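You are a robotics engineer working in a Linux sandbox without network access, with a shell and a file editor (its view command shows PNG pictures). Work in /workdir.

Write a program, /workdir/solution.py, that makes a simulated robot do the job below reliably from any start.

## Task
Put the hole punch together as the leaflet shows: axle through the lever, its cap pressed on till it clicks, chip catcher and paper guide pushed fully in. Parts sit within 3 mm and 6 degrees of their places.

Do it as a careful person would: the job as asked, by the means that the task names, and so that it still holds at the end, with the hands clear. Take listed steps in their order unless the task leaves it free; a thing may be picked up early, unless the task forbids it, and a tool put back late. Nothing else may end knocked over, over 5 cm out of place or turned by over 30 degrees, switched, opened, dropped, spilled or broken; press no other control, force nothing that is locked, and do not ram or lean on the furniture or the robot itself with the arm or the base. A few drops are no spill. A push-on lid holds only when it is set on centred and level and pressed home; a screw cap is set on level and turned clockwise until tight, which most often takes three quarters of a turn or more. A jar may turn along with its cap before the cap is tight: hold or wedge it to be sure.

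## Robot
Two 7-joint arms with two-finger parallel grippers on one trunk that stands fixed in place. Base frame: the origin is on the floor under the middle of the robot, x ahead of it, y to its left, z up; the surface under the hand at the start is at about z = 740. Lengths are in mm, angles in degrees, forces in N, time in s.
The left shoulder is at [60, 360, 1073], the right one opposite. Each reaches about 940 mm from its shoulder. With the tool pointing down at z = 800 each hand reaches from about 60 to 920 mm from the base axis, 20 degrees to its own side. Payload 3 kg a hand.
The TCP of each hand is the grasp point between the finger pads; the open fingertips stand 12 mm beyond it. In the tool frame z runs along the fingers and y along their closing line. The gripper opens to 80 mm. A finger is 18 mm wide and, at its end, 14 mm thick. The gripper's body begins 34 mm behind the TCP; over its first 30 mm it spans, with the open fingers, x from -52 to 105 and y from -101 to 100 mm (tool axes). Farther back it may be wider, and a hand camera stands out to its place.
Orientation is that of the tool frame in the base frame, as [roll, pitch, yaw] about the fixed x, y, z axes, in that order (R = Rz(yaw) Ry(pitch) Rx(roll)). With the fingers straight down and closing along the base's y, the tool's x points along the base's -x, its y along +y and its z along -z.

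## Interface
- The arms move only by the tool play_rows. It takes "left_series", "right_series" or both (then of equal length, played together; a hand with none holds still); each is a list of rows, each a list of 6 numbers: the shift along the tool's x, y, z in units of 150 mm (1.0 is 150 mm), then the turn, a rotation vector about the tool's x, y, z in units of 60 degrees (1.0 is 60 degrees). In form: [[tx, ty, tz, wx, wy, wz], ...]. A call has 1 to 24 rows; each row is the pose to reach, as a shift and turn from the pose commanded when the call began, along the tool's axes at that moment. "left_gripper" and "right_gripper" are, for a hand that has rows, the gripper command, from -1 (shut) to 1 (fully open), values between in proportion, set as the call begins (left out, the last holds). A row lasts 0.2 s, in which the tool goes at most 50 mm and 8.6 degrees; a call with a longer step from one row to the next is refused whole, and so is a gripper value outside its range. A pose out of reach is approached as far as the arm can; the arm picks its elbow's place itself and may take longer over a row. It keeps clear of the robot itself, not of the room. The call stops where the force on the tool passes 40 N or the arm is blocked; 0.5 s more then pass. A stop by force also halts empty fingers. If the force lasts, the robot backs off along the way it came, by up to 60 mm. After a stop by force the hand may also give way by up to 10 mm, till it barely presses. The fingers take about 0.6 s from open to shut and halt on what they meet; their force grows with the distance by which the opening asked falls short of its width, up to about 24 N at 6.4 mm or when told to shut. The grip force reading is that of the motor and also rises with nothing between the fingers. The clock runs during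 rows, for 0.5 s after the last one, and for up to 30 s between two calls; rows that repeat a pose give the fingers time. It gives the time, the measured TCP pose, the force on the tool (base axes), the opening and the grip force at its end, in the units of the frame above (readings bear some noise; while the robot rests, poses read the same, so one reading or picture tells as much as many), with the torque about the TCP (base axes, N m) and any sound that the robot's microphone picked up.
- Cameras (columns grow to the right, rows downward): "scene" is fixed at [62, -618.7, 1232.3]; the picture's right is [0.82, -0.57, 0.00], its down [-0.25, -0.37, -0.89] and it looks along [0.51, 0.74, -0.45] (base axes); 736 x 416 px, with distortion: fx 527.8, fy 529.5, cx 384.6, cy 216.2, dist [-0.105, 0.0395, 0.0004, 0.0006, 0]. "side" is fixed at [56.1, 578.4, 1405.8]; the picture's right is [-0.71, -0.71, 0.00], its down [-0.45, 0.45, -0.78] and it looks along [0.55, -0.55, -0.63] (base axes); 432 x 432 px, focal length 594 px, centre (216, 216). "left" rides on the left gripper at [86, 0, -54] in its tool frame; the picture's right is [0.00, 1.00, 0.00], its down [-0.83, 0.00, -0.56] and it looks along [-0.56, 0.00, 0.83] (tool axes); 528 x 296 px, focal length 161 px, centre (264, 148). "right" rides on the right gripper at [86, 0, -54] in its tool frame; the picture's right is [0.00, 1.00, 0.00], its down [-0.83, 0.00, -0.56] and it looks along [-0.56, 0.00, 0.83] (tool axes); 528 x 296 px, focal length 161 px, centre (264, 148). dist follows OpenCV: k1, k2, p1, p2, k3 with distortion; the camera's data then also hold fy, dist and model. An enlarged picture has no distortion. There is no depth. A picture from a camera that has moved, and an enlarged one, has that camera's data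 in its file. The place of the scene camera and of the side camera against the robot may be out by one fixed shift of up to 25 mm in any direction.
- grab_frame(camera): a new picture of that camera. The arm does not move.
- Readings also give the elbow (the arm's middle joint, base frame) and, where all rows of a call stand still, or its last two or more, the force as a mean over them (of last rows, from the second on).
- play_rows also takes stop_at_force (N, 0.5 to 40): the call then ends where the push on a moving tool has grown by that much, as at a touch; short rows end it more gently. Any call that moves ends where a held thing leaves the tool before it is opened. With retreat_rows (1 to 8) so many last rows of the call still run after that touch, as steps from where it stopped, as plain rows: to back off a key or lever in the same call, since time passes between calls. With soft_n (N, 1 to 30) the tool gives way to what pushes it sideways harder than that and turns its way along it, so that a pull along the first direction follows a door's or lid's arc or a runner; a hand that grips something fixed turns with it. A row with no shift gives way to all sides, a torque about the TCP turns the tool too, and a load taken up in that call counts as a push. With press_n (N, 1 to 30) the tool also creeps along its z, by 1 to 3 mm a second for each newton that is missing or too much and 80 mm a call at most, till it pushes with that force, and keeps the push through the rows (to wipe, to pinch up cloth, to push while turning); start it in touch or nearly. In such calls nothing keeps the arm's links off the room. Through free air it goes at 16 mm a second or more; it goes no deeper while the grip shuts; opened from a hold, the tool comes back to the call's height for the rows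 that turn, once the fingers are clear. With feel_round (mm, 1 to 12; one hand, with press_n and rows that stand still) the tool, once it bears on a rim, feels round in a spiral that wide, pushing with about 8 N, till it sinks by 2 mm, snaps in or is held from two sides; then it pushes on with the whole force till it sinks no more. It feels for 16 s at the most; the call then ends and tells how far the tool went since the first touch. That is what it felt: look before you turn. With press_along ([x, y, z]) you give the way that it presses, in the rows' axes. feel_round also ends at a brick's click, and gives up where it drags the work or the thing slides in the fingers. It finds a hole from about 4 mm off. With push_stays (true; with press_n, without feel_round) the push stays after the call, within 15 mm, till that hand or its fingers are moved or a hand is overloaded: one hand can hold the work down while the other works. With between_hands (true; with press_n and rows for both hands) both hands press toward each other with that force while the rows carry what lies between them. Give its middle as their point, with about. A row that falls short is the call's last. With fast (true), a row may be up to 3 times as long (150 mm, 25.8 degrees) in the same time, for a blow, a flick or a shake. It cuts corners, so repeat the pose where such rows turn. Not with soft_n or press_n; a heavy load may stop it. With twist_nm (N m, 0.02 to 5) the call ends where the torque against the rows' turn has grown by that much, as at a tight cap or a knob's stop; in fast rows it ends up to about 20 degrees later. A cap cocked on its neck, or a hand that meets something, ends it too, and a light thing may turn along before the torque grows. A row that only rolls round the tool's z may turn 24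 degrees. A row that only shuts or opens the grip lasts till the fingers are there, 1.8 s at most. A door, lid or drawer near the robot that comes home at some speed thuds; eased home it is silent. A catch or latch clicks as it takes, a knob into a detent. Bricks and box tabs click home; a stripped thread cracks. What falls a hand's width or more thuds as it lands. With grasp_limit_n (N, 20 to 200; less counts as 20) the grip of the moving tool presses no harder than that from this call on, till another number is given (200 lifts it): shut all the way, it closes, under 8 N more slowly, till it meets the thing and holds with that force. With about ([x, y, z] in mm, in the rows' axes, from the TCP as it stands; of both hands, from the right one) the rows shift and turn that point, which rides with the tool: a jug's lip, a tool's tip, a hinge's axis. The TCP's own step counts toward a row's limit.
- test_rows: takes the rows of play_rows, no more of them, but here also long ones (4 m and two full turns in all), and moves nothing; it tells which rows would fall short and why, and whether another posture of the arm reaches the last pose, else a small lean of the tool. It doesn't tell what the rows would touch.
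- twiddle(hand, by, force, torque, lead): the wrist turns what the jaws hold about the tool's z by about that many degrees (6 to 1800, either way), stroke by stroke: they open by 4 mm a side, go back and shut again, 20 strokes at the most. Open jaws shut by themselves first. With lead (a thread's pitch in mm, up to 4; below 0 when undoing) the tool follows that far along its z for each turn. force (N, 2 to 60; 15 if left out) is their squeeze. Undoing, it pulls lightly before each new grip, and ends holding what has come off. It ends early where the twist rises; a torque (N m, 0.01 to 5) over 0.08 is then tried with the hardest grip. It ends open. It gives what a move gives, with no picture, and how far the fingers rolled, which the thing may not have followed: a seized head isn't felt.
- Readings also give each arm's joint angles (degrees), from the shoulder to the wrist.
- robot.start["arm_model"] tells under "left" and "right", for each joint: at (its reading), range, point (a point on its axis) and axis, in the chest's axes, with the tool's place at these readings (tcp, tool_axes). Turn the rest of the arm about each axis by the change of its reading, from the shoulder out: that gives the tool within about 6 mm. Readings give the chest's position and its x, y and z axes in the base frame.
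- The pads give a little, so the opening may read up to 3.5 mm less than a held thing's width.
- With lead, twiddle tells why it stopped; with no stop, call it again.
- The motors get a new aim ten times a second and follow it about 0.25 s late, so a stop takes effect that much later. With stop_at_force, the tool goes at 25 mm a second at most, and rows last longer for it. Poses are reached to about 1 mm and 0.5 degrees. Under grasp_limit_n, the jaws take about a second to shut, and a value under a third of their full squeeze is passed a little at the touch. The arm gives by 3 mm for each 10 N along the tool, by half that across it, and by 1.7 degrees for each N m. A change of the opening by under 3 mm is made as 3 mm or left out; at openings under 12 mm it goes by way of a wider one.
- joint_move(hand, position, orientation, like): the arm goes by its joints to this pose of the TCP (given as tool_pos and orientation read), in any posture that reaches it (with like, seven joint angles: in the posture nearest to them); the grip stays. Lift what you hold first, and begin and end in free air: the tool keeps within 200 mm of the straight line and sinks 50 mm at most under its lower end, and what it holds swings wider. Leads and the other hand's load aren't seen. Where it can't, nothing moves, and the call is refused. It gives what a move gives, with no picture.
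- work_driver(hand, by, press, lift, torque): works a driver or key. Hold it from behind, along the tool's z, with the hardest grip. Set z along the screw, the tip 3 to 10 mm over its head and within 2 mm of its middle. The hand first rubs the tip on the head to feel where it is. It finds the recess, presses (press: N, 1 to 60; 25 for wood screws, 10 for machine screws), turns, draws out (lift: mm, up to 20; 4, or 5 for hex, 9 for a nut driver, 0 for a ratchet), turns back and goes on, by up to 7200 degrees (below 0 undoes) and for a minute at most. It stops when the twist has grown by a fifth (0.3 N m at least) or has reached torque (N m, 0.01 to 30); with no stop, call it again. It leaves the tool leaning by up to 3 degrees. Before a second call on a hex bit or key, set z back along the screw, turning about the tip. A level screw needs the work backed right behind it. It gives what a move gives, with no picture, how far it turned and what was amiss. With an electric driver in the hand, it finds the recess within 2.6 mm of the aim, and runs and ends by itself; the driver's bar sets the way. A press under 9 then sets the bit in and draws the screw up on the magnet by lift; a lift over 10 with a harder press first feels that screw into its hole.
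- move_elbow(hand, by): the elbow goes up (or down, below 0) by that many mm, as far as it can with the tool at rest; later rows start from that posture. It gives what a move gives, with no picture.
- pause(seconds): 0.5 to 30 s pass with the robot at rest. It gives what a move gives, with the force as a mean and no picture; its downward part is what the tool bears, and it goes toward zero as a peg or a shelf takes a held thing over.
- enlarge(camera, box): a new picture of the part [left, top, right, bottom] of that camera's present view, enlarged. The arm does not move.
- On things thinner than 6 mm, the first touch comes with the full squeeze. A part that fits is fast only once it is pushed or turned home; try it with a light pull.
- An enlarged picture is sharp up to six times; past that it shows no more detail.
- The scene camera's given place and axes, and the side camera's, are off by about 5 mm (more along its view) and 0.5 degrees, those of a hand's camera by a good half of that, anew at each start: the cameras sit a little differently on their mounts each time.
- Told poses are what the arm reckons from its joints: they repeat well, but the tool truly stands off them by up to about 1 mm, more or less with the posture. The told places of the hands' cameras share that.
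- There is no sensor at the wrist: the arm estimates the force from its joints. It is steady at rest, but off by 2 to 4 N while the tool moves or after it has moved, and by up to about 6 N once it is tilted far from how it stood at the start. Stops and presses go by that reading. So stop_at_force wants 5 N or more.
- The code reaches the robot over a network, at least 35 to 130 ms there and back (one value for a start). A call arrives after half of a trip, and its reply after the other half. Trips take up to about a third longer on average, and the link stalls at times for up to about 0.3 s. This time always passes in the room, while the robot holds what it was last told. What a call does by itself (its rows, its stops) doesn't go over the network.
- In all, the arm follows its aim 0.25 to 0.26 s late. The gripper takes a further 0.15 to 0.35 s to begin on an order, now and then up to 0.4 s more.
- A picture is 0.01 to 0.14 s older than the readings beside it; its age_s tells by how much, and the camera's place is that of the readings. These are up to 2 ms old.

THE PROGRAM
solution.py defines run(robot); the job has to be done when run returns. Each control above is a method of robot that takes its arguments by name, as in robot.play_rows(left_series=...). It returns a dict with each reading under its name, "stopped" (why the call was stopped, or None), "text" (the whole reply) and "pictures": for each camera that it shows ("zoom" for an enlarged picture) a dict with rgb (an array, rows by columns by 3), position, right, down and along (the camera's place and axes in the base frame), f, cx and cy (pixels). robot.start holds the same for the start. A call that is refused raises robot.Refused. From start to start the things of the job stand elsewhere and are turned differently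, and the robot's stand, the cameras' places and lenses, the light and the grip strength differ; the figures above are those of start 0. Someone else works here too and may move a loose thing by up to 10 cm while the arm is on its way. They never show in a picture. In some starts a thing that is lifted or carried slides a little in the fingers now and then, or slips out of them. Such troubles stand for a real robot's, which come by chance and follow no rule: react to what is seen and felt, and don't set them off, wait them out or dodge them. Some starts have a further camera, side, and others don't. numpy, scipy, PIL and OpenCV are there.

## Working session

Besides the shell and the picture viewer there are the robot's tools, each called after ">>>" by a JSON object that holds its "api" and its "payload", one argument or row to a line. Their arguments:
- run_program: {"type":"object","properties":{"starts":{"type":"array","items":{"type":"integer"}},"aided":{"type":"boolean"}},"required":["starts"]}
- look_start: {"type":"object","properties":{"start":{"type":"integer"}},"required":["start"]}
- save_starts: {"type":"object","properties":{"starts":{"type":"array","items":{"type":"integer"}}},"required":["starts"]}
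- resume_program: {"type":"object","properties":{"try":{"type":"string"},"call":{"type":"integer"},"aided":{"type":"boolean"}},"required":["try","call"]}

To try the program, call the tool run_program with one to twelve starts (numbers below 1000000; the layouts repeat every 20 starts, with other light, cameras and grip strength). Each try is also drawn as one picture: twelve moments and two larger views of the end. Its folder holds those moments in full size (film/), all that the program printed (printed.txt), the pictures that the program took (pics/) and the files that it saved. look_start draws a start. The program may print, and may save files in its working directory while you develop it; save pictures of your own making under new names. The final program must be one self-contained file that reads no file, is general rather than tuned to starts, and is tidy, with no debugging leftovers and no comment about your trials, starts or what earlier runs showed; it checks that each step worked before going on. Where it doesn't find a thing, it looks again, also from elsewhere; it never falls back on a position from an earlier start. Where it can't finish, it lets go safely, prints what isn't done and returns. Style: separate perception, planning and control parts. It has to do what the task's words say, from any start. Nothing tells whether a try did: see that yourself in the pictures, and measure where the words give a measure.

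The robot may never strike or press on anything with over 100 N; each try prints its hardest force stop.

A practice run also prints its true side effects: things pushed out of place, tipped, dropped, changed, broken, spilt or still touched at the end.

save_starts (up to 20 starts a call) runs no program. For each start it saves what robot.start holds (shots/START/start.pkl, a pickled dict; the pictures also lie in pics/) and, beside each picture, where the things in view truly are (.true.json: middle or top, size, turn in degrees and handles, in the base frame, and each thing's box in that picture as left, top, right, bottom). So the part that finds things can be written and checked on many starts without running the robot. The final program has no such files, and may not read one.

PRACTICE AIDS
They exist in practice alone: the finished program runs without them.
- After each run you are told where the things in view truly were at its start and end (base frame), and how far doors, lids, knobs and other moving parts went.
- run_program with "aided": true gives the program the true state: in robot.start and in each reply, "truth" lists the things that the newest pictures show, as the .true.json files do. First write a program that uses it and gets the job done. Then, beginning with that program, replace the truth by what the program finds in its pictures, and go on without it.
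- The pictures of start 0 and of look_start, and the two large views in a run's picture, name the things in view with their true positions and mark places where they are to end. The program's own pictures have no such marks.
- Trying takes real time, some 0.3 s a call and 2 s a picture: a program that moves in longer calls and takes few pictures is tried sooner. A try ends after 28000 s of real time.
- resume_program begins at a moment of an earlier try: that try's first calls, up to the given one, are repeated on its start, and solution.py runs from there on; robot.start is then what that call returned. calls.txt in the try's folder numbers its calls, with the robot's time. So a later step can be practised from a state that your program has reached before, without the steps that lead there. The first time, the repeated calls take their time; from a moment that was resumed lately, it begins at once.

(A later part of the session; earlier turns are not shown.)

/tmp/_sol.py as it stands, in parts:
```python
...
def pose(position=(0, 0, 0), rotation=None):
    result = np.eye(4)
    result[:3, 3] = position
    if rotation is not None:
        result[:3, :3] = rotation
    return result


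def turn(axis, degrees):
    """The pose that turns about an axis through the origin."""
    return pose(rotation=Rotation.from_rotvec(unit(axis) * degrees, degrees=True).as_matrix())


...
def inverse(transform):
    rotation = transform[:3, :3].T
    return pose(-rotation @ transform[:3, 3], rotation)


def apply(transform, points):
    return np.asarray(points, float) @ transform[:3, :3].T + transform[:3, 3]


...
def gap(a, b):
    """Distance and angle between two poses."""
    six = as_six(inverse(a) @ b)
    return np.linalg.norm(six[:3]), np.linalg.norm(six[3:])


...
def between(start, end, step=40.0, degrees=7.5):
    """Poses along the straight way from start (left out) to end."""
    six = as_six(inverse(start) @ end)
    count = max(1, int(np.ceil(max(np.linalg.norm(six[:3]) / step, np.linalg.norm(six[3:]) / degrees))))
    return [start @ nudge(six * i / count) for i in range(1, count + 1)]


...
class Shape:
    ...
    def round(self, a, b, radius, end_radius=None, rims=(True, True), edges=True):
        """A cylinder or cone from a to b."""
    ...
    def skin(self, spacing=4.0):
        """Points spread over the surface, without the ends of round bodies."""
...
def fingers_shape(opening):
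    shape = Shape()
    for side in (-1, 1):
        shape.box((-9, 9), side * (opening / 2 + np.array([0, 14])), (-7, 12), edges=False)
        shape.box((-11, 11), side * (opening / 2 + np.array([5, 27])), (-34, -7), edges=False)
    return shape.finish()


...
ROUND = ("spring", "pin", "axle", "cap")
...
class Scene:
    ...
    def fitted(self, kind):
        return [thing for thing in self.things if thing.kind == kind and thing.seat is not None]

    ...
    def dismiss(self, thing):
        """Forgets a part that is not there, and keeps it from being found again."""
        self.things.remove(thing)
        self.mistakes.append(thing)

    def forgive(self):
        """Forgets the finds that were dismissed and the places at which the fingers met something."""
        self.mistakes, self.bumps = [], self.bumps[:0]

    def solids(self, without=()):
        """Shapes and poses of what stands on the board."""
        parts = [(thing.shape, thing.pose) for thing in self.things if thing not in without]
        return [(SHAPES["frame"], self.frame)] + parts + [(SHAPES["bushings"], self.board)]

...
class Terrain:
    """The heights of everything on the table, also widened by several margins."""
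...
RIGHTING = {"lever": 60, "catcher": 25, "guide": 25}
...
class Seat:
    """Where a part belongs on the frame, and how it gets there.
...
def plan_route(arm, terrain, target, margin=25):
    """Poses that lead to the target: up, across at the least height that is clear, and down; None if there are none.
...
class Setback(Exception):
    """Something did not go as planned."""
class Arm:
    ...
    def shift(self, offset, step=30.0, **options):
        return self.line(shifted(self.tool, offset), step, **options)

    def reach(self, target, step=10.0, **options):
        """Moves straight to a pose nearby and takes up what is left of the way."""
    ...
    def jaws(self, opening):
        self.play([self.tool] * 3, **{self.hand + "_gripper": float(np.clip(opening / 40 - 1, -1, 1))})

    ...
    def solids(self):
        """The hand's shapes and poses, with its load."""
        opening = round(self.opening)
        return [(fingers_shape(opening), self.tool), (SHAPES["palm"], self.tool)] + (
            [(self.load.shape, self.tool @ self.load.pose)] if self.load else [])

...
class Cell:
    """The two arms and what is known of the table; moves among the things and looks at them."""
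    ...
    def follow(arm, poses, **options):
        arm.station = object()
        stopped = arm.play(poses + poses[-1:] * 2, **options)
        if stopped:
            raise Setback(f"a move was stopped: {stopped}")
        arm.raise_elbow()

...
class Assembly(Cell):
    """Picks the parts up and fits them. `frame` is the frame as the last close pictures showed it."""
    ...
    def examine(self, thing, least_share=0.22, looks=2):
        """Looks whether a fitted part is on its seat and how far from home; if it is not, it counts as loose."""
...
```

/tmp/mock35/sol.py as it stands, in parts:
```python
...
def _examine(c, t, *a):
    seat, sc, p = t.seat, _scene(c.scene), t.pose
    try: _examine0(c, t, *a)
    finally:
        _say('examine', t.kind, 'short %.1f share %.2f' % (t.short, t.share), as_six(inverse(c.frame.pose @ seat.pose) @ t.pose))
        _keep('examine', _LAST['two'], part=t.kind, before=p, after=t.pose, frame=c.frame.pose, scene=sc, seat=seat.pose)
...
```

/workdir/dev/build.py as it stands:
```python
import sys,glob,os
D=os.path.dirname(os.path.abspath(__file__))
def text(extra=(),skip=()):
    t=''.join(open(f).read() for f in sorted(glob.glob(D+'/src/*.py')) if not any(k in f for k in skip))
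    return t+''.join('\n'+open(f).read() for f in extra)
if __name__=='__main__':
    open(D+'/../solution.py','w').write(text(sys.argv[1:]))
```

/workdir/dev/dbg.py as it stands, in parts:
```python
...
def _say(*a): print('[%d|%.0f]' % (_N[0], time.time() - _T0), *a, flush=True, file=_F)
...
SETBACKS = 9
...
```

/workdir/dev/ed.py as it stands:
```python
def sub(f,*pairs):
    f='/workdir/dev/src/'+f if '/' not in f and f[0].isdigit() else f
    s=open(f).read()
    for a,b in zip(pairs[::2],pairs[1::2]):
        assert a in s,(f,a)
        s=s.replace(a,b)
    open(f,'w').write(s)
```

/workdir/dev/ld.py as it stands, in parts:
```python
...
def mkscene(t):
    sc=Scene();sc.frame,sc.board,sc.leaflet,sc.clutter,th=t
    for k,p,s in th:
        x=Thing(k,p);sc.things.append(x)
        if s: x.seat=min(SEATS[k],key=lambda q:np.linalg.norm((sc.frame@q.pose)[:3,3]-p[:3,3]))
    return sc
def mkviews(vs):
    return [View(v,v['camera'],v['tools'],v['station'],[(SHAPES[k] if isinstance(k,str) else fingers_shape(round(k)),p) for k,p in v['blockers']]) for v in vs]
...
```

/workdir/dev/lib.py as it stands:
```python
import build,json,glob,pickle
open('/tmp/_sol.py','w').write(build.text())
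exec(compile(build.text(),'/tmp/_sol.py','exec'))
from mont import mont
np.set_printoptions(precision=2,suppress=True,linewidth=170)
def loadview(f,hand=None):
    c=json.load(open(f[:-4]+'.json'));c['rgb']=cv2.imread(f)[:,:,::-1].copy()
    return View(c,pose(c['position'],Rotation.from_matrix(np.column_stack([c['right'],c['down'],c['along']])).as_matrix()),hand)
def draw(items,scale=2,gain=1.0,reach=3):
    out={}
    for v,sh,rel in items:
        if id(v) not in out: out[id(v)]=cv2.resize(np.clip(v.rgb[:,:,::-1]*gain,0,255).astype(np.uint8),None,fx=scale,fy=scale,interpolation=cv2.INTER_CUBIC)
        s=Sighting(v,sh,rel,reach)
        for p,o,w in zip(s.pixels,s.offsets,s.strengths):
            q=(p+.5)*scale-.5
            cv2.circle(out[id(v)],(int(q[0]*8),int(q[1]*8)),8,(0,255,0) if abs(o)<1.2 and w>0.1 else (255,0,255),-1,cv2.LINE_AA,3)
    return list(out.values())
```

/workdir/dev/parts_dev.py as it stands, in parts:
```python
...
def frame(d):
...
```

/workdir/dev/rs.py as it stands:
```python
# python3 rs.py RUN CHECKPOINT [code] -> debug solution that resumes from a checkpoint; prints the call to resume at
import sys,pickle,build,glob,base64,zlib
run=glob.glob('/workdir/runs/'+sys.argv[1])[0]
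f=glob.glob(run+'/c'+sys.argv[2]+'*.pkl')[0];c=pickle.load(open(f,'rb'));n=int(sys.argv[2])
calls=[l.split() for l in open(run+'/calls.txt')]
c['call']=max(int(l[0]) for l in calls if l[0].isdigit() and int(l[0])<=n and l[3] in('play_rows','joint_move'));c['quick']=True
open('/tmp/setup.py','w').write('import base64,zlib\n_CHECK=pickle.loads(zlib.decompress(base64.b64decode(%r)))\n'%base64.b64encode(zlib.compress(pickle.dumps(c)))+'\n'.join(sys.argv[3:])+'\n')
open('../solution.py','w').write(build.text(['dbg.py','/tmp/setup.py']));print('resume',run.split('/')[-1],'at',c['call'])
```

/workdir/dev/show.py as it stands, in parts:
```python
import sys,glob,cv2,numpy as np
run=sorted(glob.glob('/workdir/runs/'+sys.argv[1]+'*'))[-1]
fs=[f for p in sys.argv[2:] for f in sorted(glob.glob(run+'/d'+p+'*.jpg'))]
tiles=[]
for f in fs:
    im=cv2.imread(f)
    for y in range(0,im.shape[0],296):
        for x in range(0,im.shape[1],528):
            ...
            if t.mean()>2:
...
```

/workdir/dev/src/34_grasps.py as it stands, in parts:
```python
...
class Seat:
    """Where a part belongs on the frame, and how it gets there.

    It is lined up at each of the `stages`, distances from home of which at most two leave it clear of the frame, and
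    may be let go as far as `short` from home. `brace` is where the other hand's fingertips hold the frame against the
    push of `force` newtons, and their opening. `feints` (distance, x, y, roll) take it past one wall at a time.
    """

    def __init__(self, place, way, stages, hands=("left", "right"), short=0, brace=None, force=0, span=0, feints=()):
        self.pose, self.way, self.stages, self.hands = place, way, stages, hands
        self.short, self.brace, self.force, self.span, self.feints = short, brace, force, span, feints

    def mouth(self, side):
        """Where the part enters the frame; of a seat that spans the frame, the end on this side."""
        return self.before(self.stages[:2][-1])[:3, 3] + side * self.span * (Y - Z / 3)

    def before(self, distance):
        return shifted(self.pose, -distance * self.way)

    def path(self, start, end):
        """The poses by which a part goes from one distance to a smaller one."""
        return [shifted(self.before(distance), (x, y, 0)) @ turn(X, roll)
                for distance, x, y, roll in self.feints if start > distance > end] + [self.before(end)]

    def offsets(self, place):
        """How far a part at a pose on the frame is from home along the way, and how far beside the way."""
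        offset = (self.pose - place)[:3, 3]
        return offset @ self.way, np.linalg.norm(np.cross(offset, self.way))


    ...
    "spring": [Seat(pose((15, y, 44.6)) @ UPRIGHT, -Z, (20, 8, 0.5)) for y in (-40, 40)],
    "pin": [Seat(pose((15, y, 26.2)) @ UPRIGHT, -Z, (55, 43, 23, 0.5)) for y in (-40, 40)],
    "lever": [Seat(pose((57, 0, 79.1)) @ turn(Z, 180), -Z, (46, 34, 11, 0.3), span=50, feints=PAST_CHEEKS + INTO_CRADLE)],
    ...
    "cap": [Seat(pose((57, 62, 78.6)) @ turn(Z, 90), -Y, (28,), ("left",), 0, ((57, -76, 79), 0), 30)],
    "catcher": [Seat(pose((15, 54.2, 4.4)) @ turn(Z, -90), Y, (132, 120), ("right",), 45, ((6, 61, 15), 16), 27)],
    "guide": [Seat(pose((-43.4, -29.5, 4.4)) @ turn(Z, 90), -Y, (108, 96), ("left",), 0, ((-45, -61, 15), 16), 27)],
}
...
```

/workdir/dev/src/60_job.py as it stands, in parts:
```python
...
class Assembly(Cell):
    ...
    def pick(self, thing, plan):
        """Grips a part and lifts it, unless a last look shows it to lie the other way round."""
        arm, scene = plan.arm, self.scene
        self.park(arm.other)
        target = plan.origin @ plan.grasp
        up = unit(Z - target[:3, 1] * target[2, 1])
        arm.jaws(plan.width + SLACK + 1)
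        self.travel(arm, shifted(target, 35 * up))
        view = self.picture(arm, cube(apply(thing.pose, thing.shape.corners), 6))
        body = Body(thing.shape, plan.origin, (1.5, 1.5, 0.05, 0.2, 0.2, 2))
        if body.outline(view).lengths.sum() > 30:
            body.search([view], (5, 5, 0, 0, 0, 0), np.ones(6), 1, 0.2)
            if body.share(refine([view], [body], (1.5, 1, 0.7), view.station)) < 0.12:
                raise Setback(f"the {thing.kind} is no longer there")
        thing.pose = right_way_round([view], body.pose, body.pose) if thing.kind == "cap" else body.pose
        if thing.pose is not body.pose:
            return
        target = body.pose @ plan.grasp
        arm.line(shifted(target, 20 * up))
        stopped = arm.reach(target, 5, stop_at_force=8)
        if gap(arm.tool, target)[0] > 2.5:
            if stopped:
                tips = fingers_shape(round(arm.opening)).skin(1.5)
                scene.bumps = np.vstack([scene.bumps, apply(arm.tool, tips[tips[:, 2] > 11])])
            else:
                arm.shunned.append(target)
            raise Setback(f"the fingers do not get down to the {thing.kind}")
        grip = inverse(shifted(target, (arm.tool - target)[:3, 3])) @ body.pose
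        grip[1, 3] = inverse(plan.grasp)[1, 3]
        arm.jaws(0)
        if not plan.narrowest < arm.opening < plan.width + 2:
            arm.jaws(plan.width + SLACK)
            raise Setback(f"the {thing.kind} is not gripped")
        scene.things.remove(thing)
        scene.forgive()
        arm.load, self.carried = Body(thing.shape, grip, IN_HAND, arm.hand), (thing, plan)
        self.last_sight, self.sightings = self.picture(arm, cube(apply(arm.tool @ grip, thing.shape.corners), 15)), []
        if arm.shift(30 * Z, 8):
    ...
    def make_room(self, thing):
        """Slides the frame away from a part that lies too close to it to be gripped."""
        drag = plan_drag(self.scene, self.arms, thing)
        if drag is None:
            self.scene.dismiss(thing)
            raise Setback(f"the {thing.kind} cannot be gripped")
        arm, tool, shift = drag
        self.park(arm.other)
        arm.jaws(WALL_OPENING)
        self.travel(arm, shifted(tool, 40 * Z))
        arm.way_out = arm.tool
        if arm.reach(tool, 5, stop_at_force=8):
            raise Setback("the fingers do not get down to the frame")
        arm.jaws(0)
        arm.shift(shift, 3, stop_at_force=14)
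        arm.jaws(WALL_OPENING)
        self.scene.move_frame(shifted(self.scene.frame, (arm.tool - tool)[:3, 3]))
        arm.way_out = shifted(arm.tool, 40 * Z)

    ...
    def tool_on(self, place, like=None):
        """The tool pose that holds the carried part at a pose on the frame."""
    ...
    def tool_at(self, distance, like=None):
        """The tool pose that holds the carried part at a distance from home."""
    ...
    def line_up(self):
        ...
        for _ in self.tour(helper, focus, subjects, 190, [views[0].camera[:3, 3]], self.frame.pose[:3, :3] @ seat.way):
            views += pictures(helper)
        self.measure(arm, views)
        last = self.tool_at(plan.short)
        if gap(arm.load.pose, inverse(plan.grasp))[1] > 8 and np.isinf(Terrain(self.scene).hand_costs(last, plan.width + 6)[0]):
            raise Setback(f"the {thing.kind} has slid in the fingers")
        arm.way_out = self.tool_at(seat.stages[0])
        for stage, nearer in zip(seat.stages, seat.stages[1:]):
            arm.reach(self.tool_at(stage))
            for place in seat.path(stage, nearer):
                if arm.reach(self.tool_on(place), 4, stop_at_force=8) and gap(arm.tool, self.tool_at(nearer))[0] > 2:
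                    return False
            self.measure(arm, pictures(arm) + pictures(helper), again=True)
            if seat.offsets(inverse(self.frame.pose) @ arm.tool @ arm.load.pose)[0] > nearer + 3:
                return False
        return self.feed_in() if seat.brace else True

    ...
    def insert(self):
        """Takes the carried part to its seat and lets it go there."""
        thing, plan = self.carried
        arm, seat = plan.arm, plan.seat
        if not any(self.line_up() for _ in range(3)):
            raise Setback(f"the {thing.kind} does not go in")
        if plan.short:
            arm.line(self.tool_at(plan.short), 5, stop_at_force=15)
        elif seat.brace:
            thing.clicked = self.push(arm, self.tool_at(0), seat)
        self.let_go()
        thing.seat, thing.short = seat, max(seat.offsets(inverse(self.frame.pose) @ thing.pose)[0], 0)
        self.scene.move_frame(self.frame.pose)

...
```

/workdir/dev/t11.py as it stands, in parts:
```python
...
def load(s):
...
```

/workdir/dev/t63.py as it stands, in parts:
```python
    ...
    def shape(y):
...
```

```bash
cd /workdir/dev; export OMP_NUM_THREADS=1 OPENBLAS_NUM_THREADS=1; python3 - <<'E'
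from ed import sub
sub('60_job.py','(1.5, 1.5, 0.05, 0.2, 0.2, 2))','(1.5, 1.5, 0.05 if thing.kind in ROUND else 1, 0.2, 0.2, 2))',
'''            if stopped:
                tips = fingers_shape(round(arm.opening)).skin(1.5)
                scene.bumps = np.vstack([scene.bumps, apply(arm.tool, tips[tips[:, 2] > 11])])
            else:
                arm.shunned.append(target)
''','''            arm.shunned.append(target)
            if stopped:
                tips = fingers_shape(round(arm.opening)).skin(1.5)
                scene.bumps = np.vstack([scene.bumps, apply(arm.tool, tips[tips[:, 2] > 11])])
''',
'''        if drag is None:
            self.scene.dismiss(thing)
''','''        if drag is None:
            if len(self.scene.bumps):
                self.scene.forgive()
            else:
                self.scene.dismiss(thing)
''',
'''            arm.reach(self.tool_at(stage))
            for place in seat.path(stage, nearer):
                if arm.reach(self.tool_on(place), 4, stop_at_force=8) and gap(arm.tool, self.tool_at(nearer))[0] > 2:
                    return False
''','''            enough = max(nearer, seat.fall)
            arm.reach(self.tool_at(stage))
            for place in seat.path(stage, nearer):
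                stopped = arm.reach(self.tool_on(place), 4, stop_at_force=8)
                if stopped and gap(arm.tool, self.tool_at(nearer))[0] > enough - nearer + 2:
                    return False
''','arm.load.pose)[0] > nearer + 3:','arm.load.pose)[0] > enough + 3:',
'''        thing.seat, thing.short = seat, max(seat.offsets(inverse(self.frame.pose) @ thing.pose)[0], 0)
''','''        thing.seat, thing.short = seat, max(seat.offsets(inverse(self.frame.pose) @ thing.pose)[0] - seat.fall, 0)
''')
sub('34_grasps.py','''    It is lined up at each of the `stages`, distances from home of which at most two leave it clear of the frame, and
    may be let go as far as `short` from home. `brace` is where the other hand's fingertips hold the frame against the
    push of `force` newtons, and their opening. `feints` (distance, x, y, roll) take it past one wall at a time.
    """

    def __init__(self, place, way, stages, hands=("left", "right"), short=0, brace=None, force=0, span=0, feints=()):
        self.pose, self.way, self.stages, self.hands = place, way, stages, hands
''','''    It is lined up at each of the `stages`, distances from home of which at most two leave it clear of the frame. It
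    may be let go as far as `short` from home and pushed on, and from as near as `fall` it slides home by itself.
    `brace` is where the other hand's fingertips hold the frame against the push of `force` newtons, and their opening.
    `feints` (distance, x, y, roll) take it past one wall at a time.
    """

    def __init__(self, place, way, stages, hands=("left", "right"), short=0, brace=None, force=0, fall=0, span=0, feints=()):
        self.pose, self.way, self.stages, self.hands, self.fall = place, way, stages, hands, fall
''','(55, 43, 23, 0.5)) for','(55, 43, 23, 0.5), fall=9) for')
E
python3 mock.py 35 2>&1 | tail -5; python3 rs.py 035_start195 756
```

```text
[413|78] plan guide left 1.6 [417 280 759] lean34@55 yaw-122 -> [587 245 770] lean30@-90 yaw90 g[139.4   0.   18. ] short 0
[444|81]   elbow right [-16.  67.  53. 111.  21.   6.  76.] q[-16  67  53 111  21   6  76] d[ 28 -56  33] gap 184
[445|81]   touch right [586  59 764] lean50@90 yaw-90 [0. 0. 0.] q[-15  67  53 110  20   6  78] d[ 27 -57  34] gap 174
[447|81]   fed True [-43.4  44.5   4.4]

resume 035_start195 at 755
```

>>> {"api": "resume_program", "payload": {
  "try": "035_start195",
  "call": 755
}}

```text
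start 195: the program ran to its end; ended at 1755 s after 162 calls; force stops 0; side effects: none; picture: runs/036_start195/film.png
truly, at the start (base frame, mm): return spring middle [608.0, 272.0, 758.0], turned -78.0 degrees; punch pin middle [648.0, 219.0, 756.0], turned -158.0 degrees; return spring middle [541.0, 245.0, 758.0], turned 83.0 degrees; punch pin middle [617.0, -209.0, 746.0], turned 175.0 degrees; punch lever middle [643.0, 380.0, 760.0], turned 92.0 degrees; lever axle middle [704.0, -42.0, 766.0], turned -180.0 degrees; chip catcher middle [430.0, 3.0, 758.0], turned -31.0 degrees; paper guide middle [453.0, 337.0, 760.0], turned 58.0 degrees; axle cap middle [579.0, -119.0, 761.0], turned 146.0 degrees; teal t-shirt middle [562.0, 577.0, 784.0], its own corners (two of the hem, then the upper outer ends) [[570.0, 483.0, 743.0], [544.0, 587.0, 742.0], [691.0, 496.0, 752.0], [503.0, 508.0, 741.0]], the middle of its top edge [594.0, 687.0, 744.0], 12% lying open; punch frame middle [630.0, 135.0, 795.0], turned -90.0 degrees; punch kit board middle [600.0, 135.0, 754.0], turned -90.0 degrees
truly, at the end (base frame, mm): return spring middle [650.0, 97.0, 803.0], turned 113.0 degrees; punch pin middle [650.0, 97.0, 798.0], turned 36.0 degrees; return spring middle [649.0, 177.0, 803.0], turned 49.0 degrees; punch pin middle [648.0, 177.0, 798.0], turned 62.0 degrees; punch lever middle [628.0, 137.0, 837.0], turned -89.0 degrees; lever axle middle [692.0, 135.0, 826.0], turned 1.0 degrees; chip catcher middle [650.0, 126.0, 765.0], turned -89.0 degrees; paper guide middle [590.0, 179.0, 766.0], turned -89.0 degrees; axle cap middle [691.0, 209.0, 826.0], turned 1.0 degrees; teal t-shirt middle [562.0, 577.0, 784.0], its own corners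 (two of the hem, then the upper outer ends) [[570.0, 483.0, 743.0], [544.0, 587.0, 742.0], [691.0, 496.0, 752.0], [503.0, 508.0, 741.0]], the middle of its top edge [594.0, 687.0, 744.0], 12% lying open
Setback: the guide is no longer there.
Setback: a move was stopped: stopped in row 21 (left hand): the held thing left the tool; the commanded pose is now the measured one.
```

```bash
cd /workdir/dev; W=190 ./tf 036_start195 | sed 's/dframe.*part/part/'; python3 show.py 036_start195 76 77 78 79 80 81 82 | tail -1
```

```text
[0|1726] cwd /workdir/runs/036_start195 [430.0, 440.5, 1099.8]
[761|1744] inspect guide True [480.3 320.37 755.26] axis [0.92 0.38 0.06] share 0.49
[761|1751] plan guide left 3.2 [535 358 765] lean4@2 yaw-68 -> [426 -19 772] lean65@90 yaw-90 g[137.6 -6. 27.] STAGING
[769|1771] shut left 13.5 37.9
[773|1786] call left {'stop_at_force': 6} stopped: None [] [427. -19.1 772.] F [0.8 -1.6 3.] Fo [-0.5 -0.5 -1.5] w 13.5
[782|1818] inspect guide True [362.42 -24.76 753.91] axis [1. 0.03 0.] share 0.51
[782|1818] plan guide left 0.8 [430 -23 759] lean15@-178 yaw-178 -> [589 247 770] lean15@-89 yaw-89 g[139.4 0. 18.] short 0
[787|1835] SETBACK the guide is no longer there
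[807|1868] survey [635.04 136.58 748. 0. 0. 0.85] guide[384 29 754] 0.58
[813|1892] examine catcher short 0.3 share 0.47 [0.3 0. 0. 0. 0. 0.]
[819|1909] inspect guide True [384.01 30.22 754.01] axis [0.98 0.18 0.] share 0.52
[819|1910] plan guide left 0.9 [450 43 759] lean15@-172 yaw-169 -> [588 248 770] lean15@-89 yaw-89 g[139.4 0. 18.] short 0
[829|1934] shut left 21.4 38.1
[832|1947] call left {} stopped: stopped in row 21 ['heard: thud'] [586.8 355.9 818.] F [0.9 0.3 0.1] Fo [-0.8 -0.1 -2.3] w 0.0
[832|1947] SETBACK a move was stopped: stopped in row 21 (left hand): the held thing left the tool; the commanded pose is now the measured one
[851|1978] survey [634.98 136.73 748. 0. 0. 0.83] guide[589 299 762] 0.54
[856|1999] examine catcher short 0.6 share 0.35 [0.64 0. 0. 0. 0. 0.]
[862|2021] inspect guide True [588.09 298.52 760.84] axis [-0.02 1. -0.] share 0.39
[862|2022] plan guide left 0.9 [587 366 765] lean15@-89 yaw-89 -> [589 247 770] lean15@-89 yaw-89 g[139.4 0. 18.] short 0
[870|2036] shut left 21.4 38.6
[882|2074] measure part [-44.31 81.4 5.06 -0. 1. 0.] 0.47
[891|2091] measure part [-42.43 66.37 3.81 -0.01 1. -0.] 0.55
[899|2110] touch right [591 60 768] lean40@91 yaw-89 [-1. -1.3 0.8] q[-114 -54 142 101 100 54 55] d[119 40 -7] gap 186
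[903|2124] call left {'stop_at_force': 12} stopped: None [] [588.6 319.5 770.2] F [1.8 0.7 0.2] Fo [-0.9 -1.2 0.9] w 21.4
[903|2124] fed True [-42.73 45.34 5.25]
[904|2133] call left {'stop_at_force': 17} stopped: None [] [589.6 249.9 770.2] F [1.3 1.3 0.1] Fo [-0.9 -1.2 0.8] w 21.4
[905|2151] call left {'stop_at_force': 27} stopped: stopped in row 24 [] [590.8 244.2 770.5] F [1.4 2.1 1.8] Fo [-1. -2.9 1.6] w 21.4
[910|2168] straighten right q[-54 -31 40 136 9 80 -47] d[38 16 -16] gap 494
[916|2187] examine guide short -1.0 share 0.45 [-0.98 0. 0. 0. 0. 0.]
12
```

View /workdir/runs/036_start195/film.png

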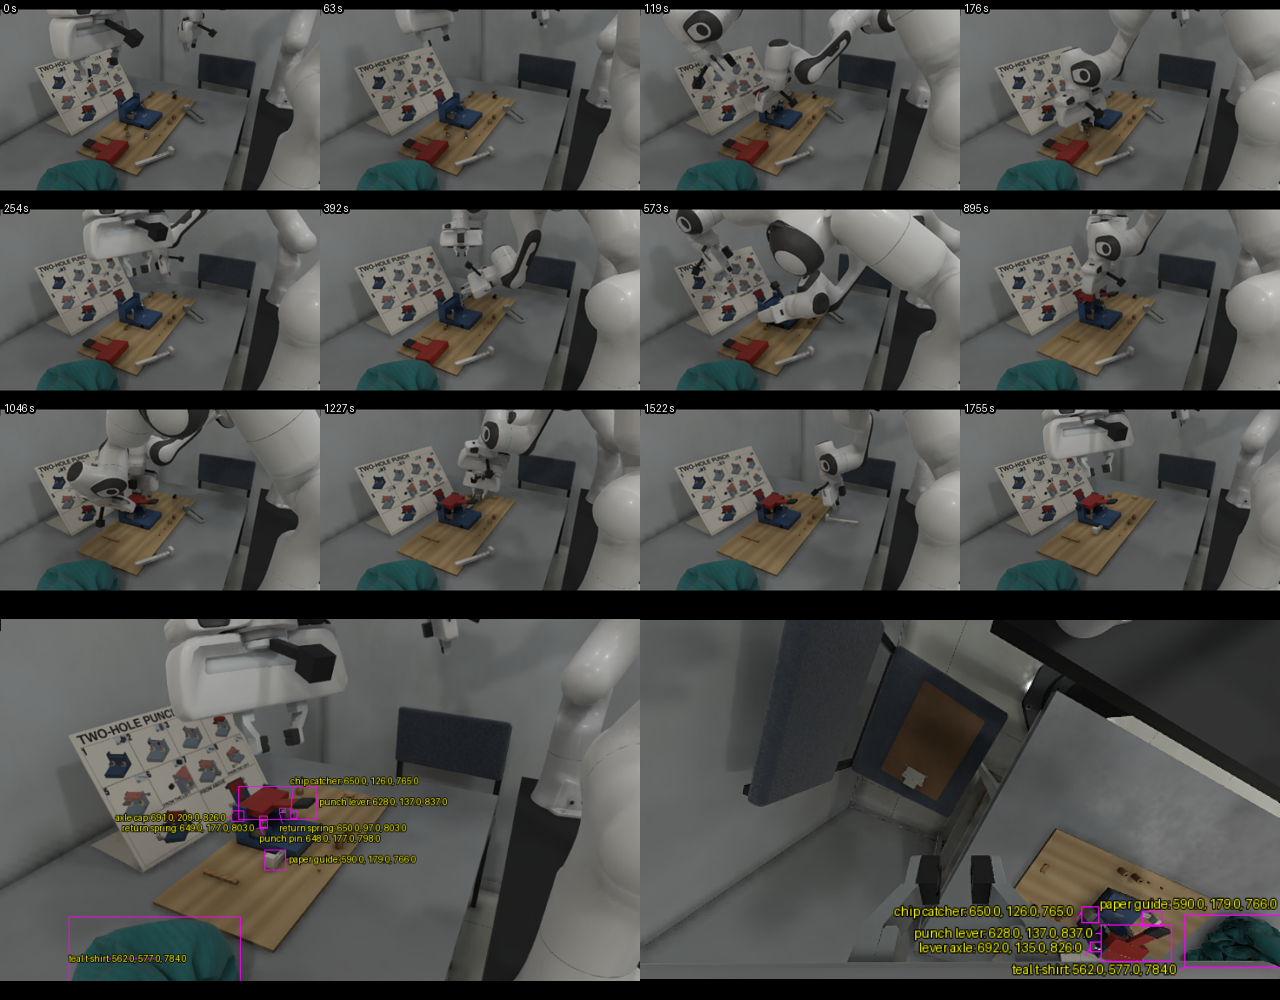

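```bash
cd /workdir/dev; export OMP_NUM_THREADS=1 OPENBLAS_NUM_THREADS=1
cat > t64.py <<'E'
from ld import *
import sys,types,re
kind=sys.argv[1]
for f in sorted(glob.glob('/workdir/runs/03[256]_start*/v*_examine.pkl')):
    d=pickle.load(open(f,'rb'))
    if d['part']!=kind: continue
    sc=mkscene(d['scene']);c=Assembly.__new__(Assembly);c.scene=sc
    if not sc.fitted(kind): continue
    th=sc.fitted(kind)[0];seat=th.seat
    was=seat.offsets(inverse(d['frame'])@d['after'])[0]
    if was>5: continue
    vs=mkviews(d['views'])
    for v in vs: v.blockers=[(s,p) for s,p in v.blockers if not any(s is q for q,r in sc.solids())]+sc.solids()
    c.nearer_arm=lambda p:types.SimpleNamespace(side=1 if kind=='guide' else -1);c.two_views=lambda *a:vs
    try: c.examine(th,0.22,1);print(f.split('/')[3][-3:],'%.1f>%.1f(%.2f)'%(was,th.short,th.share),end='; ',flush=True)
    except Setback as e: print(f[-30:],e)
E
(python3 t64.py guide > /tmp/g.txt 2>&1 & python3 t64.py catcher > /tmp/c.txt 2>&1; wait); cat /tmp/g.txt; echo; cat /tmp/c.txt
```

```text
160 -0.6>-0.7(0.51); 161 -1.1>-1.2(0.47); 162 -0.5>-0.8(0.53); 164 -0.6>-1.1(0.52); 168 -1.2>-1.2(0.40); 170 -1.1>-1.2(0.50); 175 -0.5>-0.8(0.49); 176 -0.4>-0.8(0.53); 183 -0.3>-0.3(0.48); 186 -0.7>-0.8(0.45); 192 -0.3>-1.0(0.47); 193 -0.1>-0.2(0.54); 194 -1.0>-1.0(0.43); 035_start195/v1095_examine.pkl the guide is not on its seat
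/035_start195/v849_examine.pkl the guide is not on its seat
196 -0.5>-0.9(0.52); 197 -0.5>-0.7(0.53); 198 -0.2>-1.2(0.52); 199 -1.3>-1.4(0.52); 195 -1.0>-1.0(0.45); 
160 0.3>0.3(0.49); 161 0.6>0.8(0.37); 162 -0.1>0.1(0.52); 164 0.6>0.8(0.32); 166 0.3>0.3(0.48); 168 0.5>0.7(0.42); 170 0.5>0.8(0.41); 175 0.5>0.7(0.30); 176 -0.4>0.1(0.52); 183 0.5>0.7(0.38); 183 0.6>0.6(0.38); 186 0.6>0.9(0.46); 192 -0.2>0.1(0.41); 193 0.5>0.8(0.38); 194 -0.5>-0.0(0.46); 195 0.6>-0.1(0.40); 195 0.1>0.5(0.36); 195 0.3>0.6(0.45); 195 0.3>0.2(0.38); 195 0.9>0.6(0.36); 195 1.0>0.3(0.46); 195 0.5>-0.1(0.41); 196 0.6>0.9(0.36); 197 0.5>0.8(0.37); 198 0.3>0.6(0.29); 198 0.2>0.7(0.36); 199 -0.4>0.2(0.47); 195 0.3>0.3(0.47); 195 0.6>0.6(0.35); 
```

```bash
cd /workdir/dev; export OMP_NUM_THREADS=1 OPENBLAS_NUM_THREADS=1; python3 - <<'E'
from ed import sub
sub('34_grasps.py','Seat(pose((15, 54.2, 4.4))','Seat(pose((15, 53.8, 4.4))','Seat(pose((-43.4, -29.5, 4.4)) @ turn(Z, 90), -Y, (108, 96)','Seat(pose((-43.4, -30.4, 4.4)) @ turn(Z, 90), -Y, (109, 97)')
E
cat > drop.py <<'E'
# practice only: lets a part fall on its way to the frame, to rehearse the recovery
_DROPS = {200: ('lever', 1, 0), 201: ('lever', 1, 45), 202: ('spring', 2, 30), 204: ('pin', 1, 35), 205: ('cap', 1, -1), 207: ('axle', 1, 40),
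          208: ('catcher', 1, 60), 209: ('guide', 1, 40), 210: ('pin', 2, 0), 211: ('spring', 1, 8)}
_D = _DROPS.get(int(os.getcwd().split('start')[-1])) if 'start' in os.getcwd() else ('lever', 1, 45)
if _D:
    STEPS = STEPS[:STEPS.index(_D[0]) + 1]; SETBACKS = 6
    _travel0 = Cell.travel; _DONE = []
    def _travel(c, arm, target, *a, **k):
        if not _DONE and c.carried and c.carried[1].arm is arm and c.carried[1].seat and c.carried[0].kind == _D[0] and len(c.scene.fitted(_D[0])) == _D[1] - 1:
            poses = plan_route(arm, Terrain(c.scene), target)
            if poses:
                _DONE.append(1)
                fine = [p for s, e in zip([arm.tool] + poses, poses) for p in between(s, e, 8)]
                far = np.array([np.linalg.norm((p - target)[:2, 3]) for p in fine])
                i = np.argmax(far <= _D[2] + 0.5) if _D[2] >= 0 else np.argmin([np.linalg.norm((p - c.scene.frame)[:2, 3]) for p in fine])
                c.follow(arm, fine[:i:3] + [fine[i]])
                _say('DROP', _D, apply(inverse(c.scene.frame) @ arm.tool @ arm.load.pose, arm.load.shape.middle))
                arm.jaws(arm.opening + 12); arm.shift(25 * Z); arm.jaws(0)
                raise Setback('practice drop')
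        return _travel0(c, arm, target, *a, **k)
    Cell.travel = _travel
E
python3 build.py dbg.py drop.py; sed -n 1,30p mock.py | cut -c1-160
```

```text
# dry run of control flow with an ideal robot and no perception: python3 mock.py SCENE [failat..]
import sys,os,build,pickle
D='/tmp/mock'+sys.argv[1];os.makedirs(D,exist_ok=True)
S=int(sys.argv[1]);FAIL=list(map(int,sys.argv[2:]))
SC=pickle.load(open(f'scene{S}.pkl','rb'));ST=pickle.load(open(f'../shots/{S%20}/start.pkl','rb'))
src=build.text(['dbg.py']);os.chdir(D);open(D+'/sol.py','w').write(src);exec(compile(src,D+'/sol.py','exec'))
_draw=lambda *a:None;_keep=lambda *a,**k:None
class R:
    class Refused(Exception): pass
    def __init__(s):
        s.start=ST;s.st=dict(ST);s.k={h:Kinematics(ST,h) for h in('left','right')};s.n=0
    def T(s,h): return pose(s.st[h+'_tool_pos'],Rotation.from_euler('xyz',s.st[h+'_orientation'],degrees=True).as_matrix())
    def set(s,h,T):
        a,ok=s.k[h].solve(T[None],np.array(s.st[h+'_joint angles']),12)
        s.st[h+'_joint angles']=a[0];s.st[h+'_tool_pos']=T[:3,3];s.st[h+'_orientation']=Rotation.from_matrix(T[:3,:3]).as_euler('xyz',degrees=True)
    def play_rows(s,**k):
        s.n+=1
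        for h in('left','right'):
            if h+'_series' in k:
                T=s.T(h);rows=np.array(k[h+'_series'])*np.repeat([150,60],3);P=[T]+[T@nudge(r) for r in rows]
                for a,b in zip(P,P[1:]):
                    d,g=gap(a,b)
                    if d>50 or g>8.6: raise s.Refused('step %.1f %.1f'%(d,g))
                for p in P[1::3]+P[-1:]: s.set(h,p)
                if h+'_gripper' in k: s.st[h+'_gripper_width']=(k[h+'_gripper']+1)*40 or W[0]
        return dict(s.st,stopped='mock' if s.n in FAIL else None,text='')
    def move_elbow(s,**k): return dict(s.st,stopped=None,text='')
    def joint_move(s,hand,like,**k): s.st[hand+'_joint angles']=like;return dict(s.st,stopped=None,text='')
    def enlarge(s,camera,box):
        z=528/(box[2]-box[0]);return dict(pictures=dict(zoom=dict(rgb=np.random.randint(90,110,(296,528,3)),f=161*z,cx=(264-box[0])*z,cy=(148-box[1])*z)))
```

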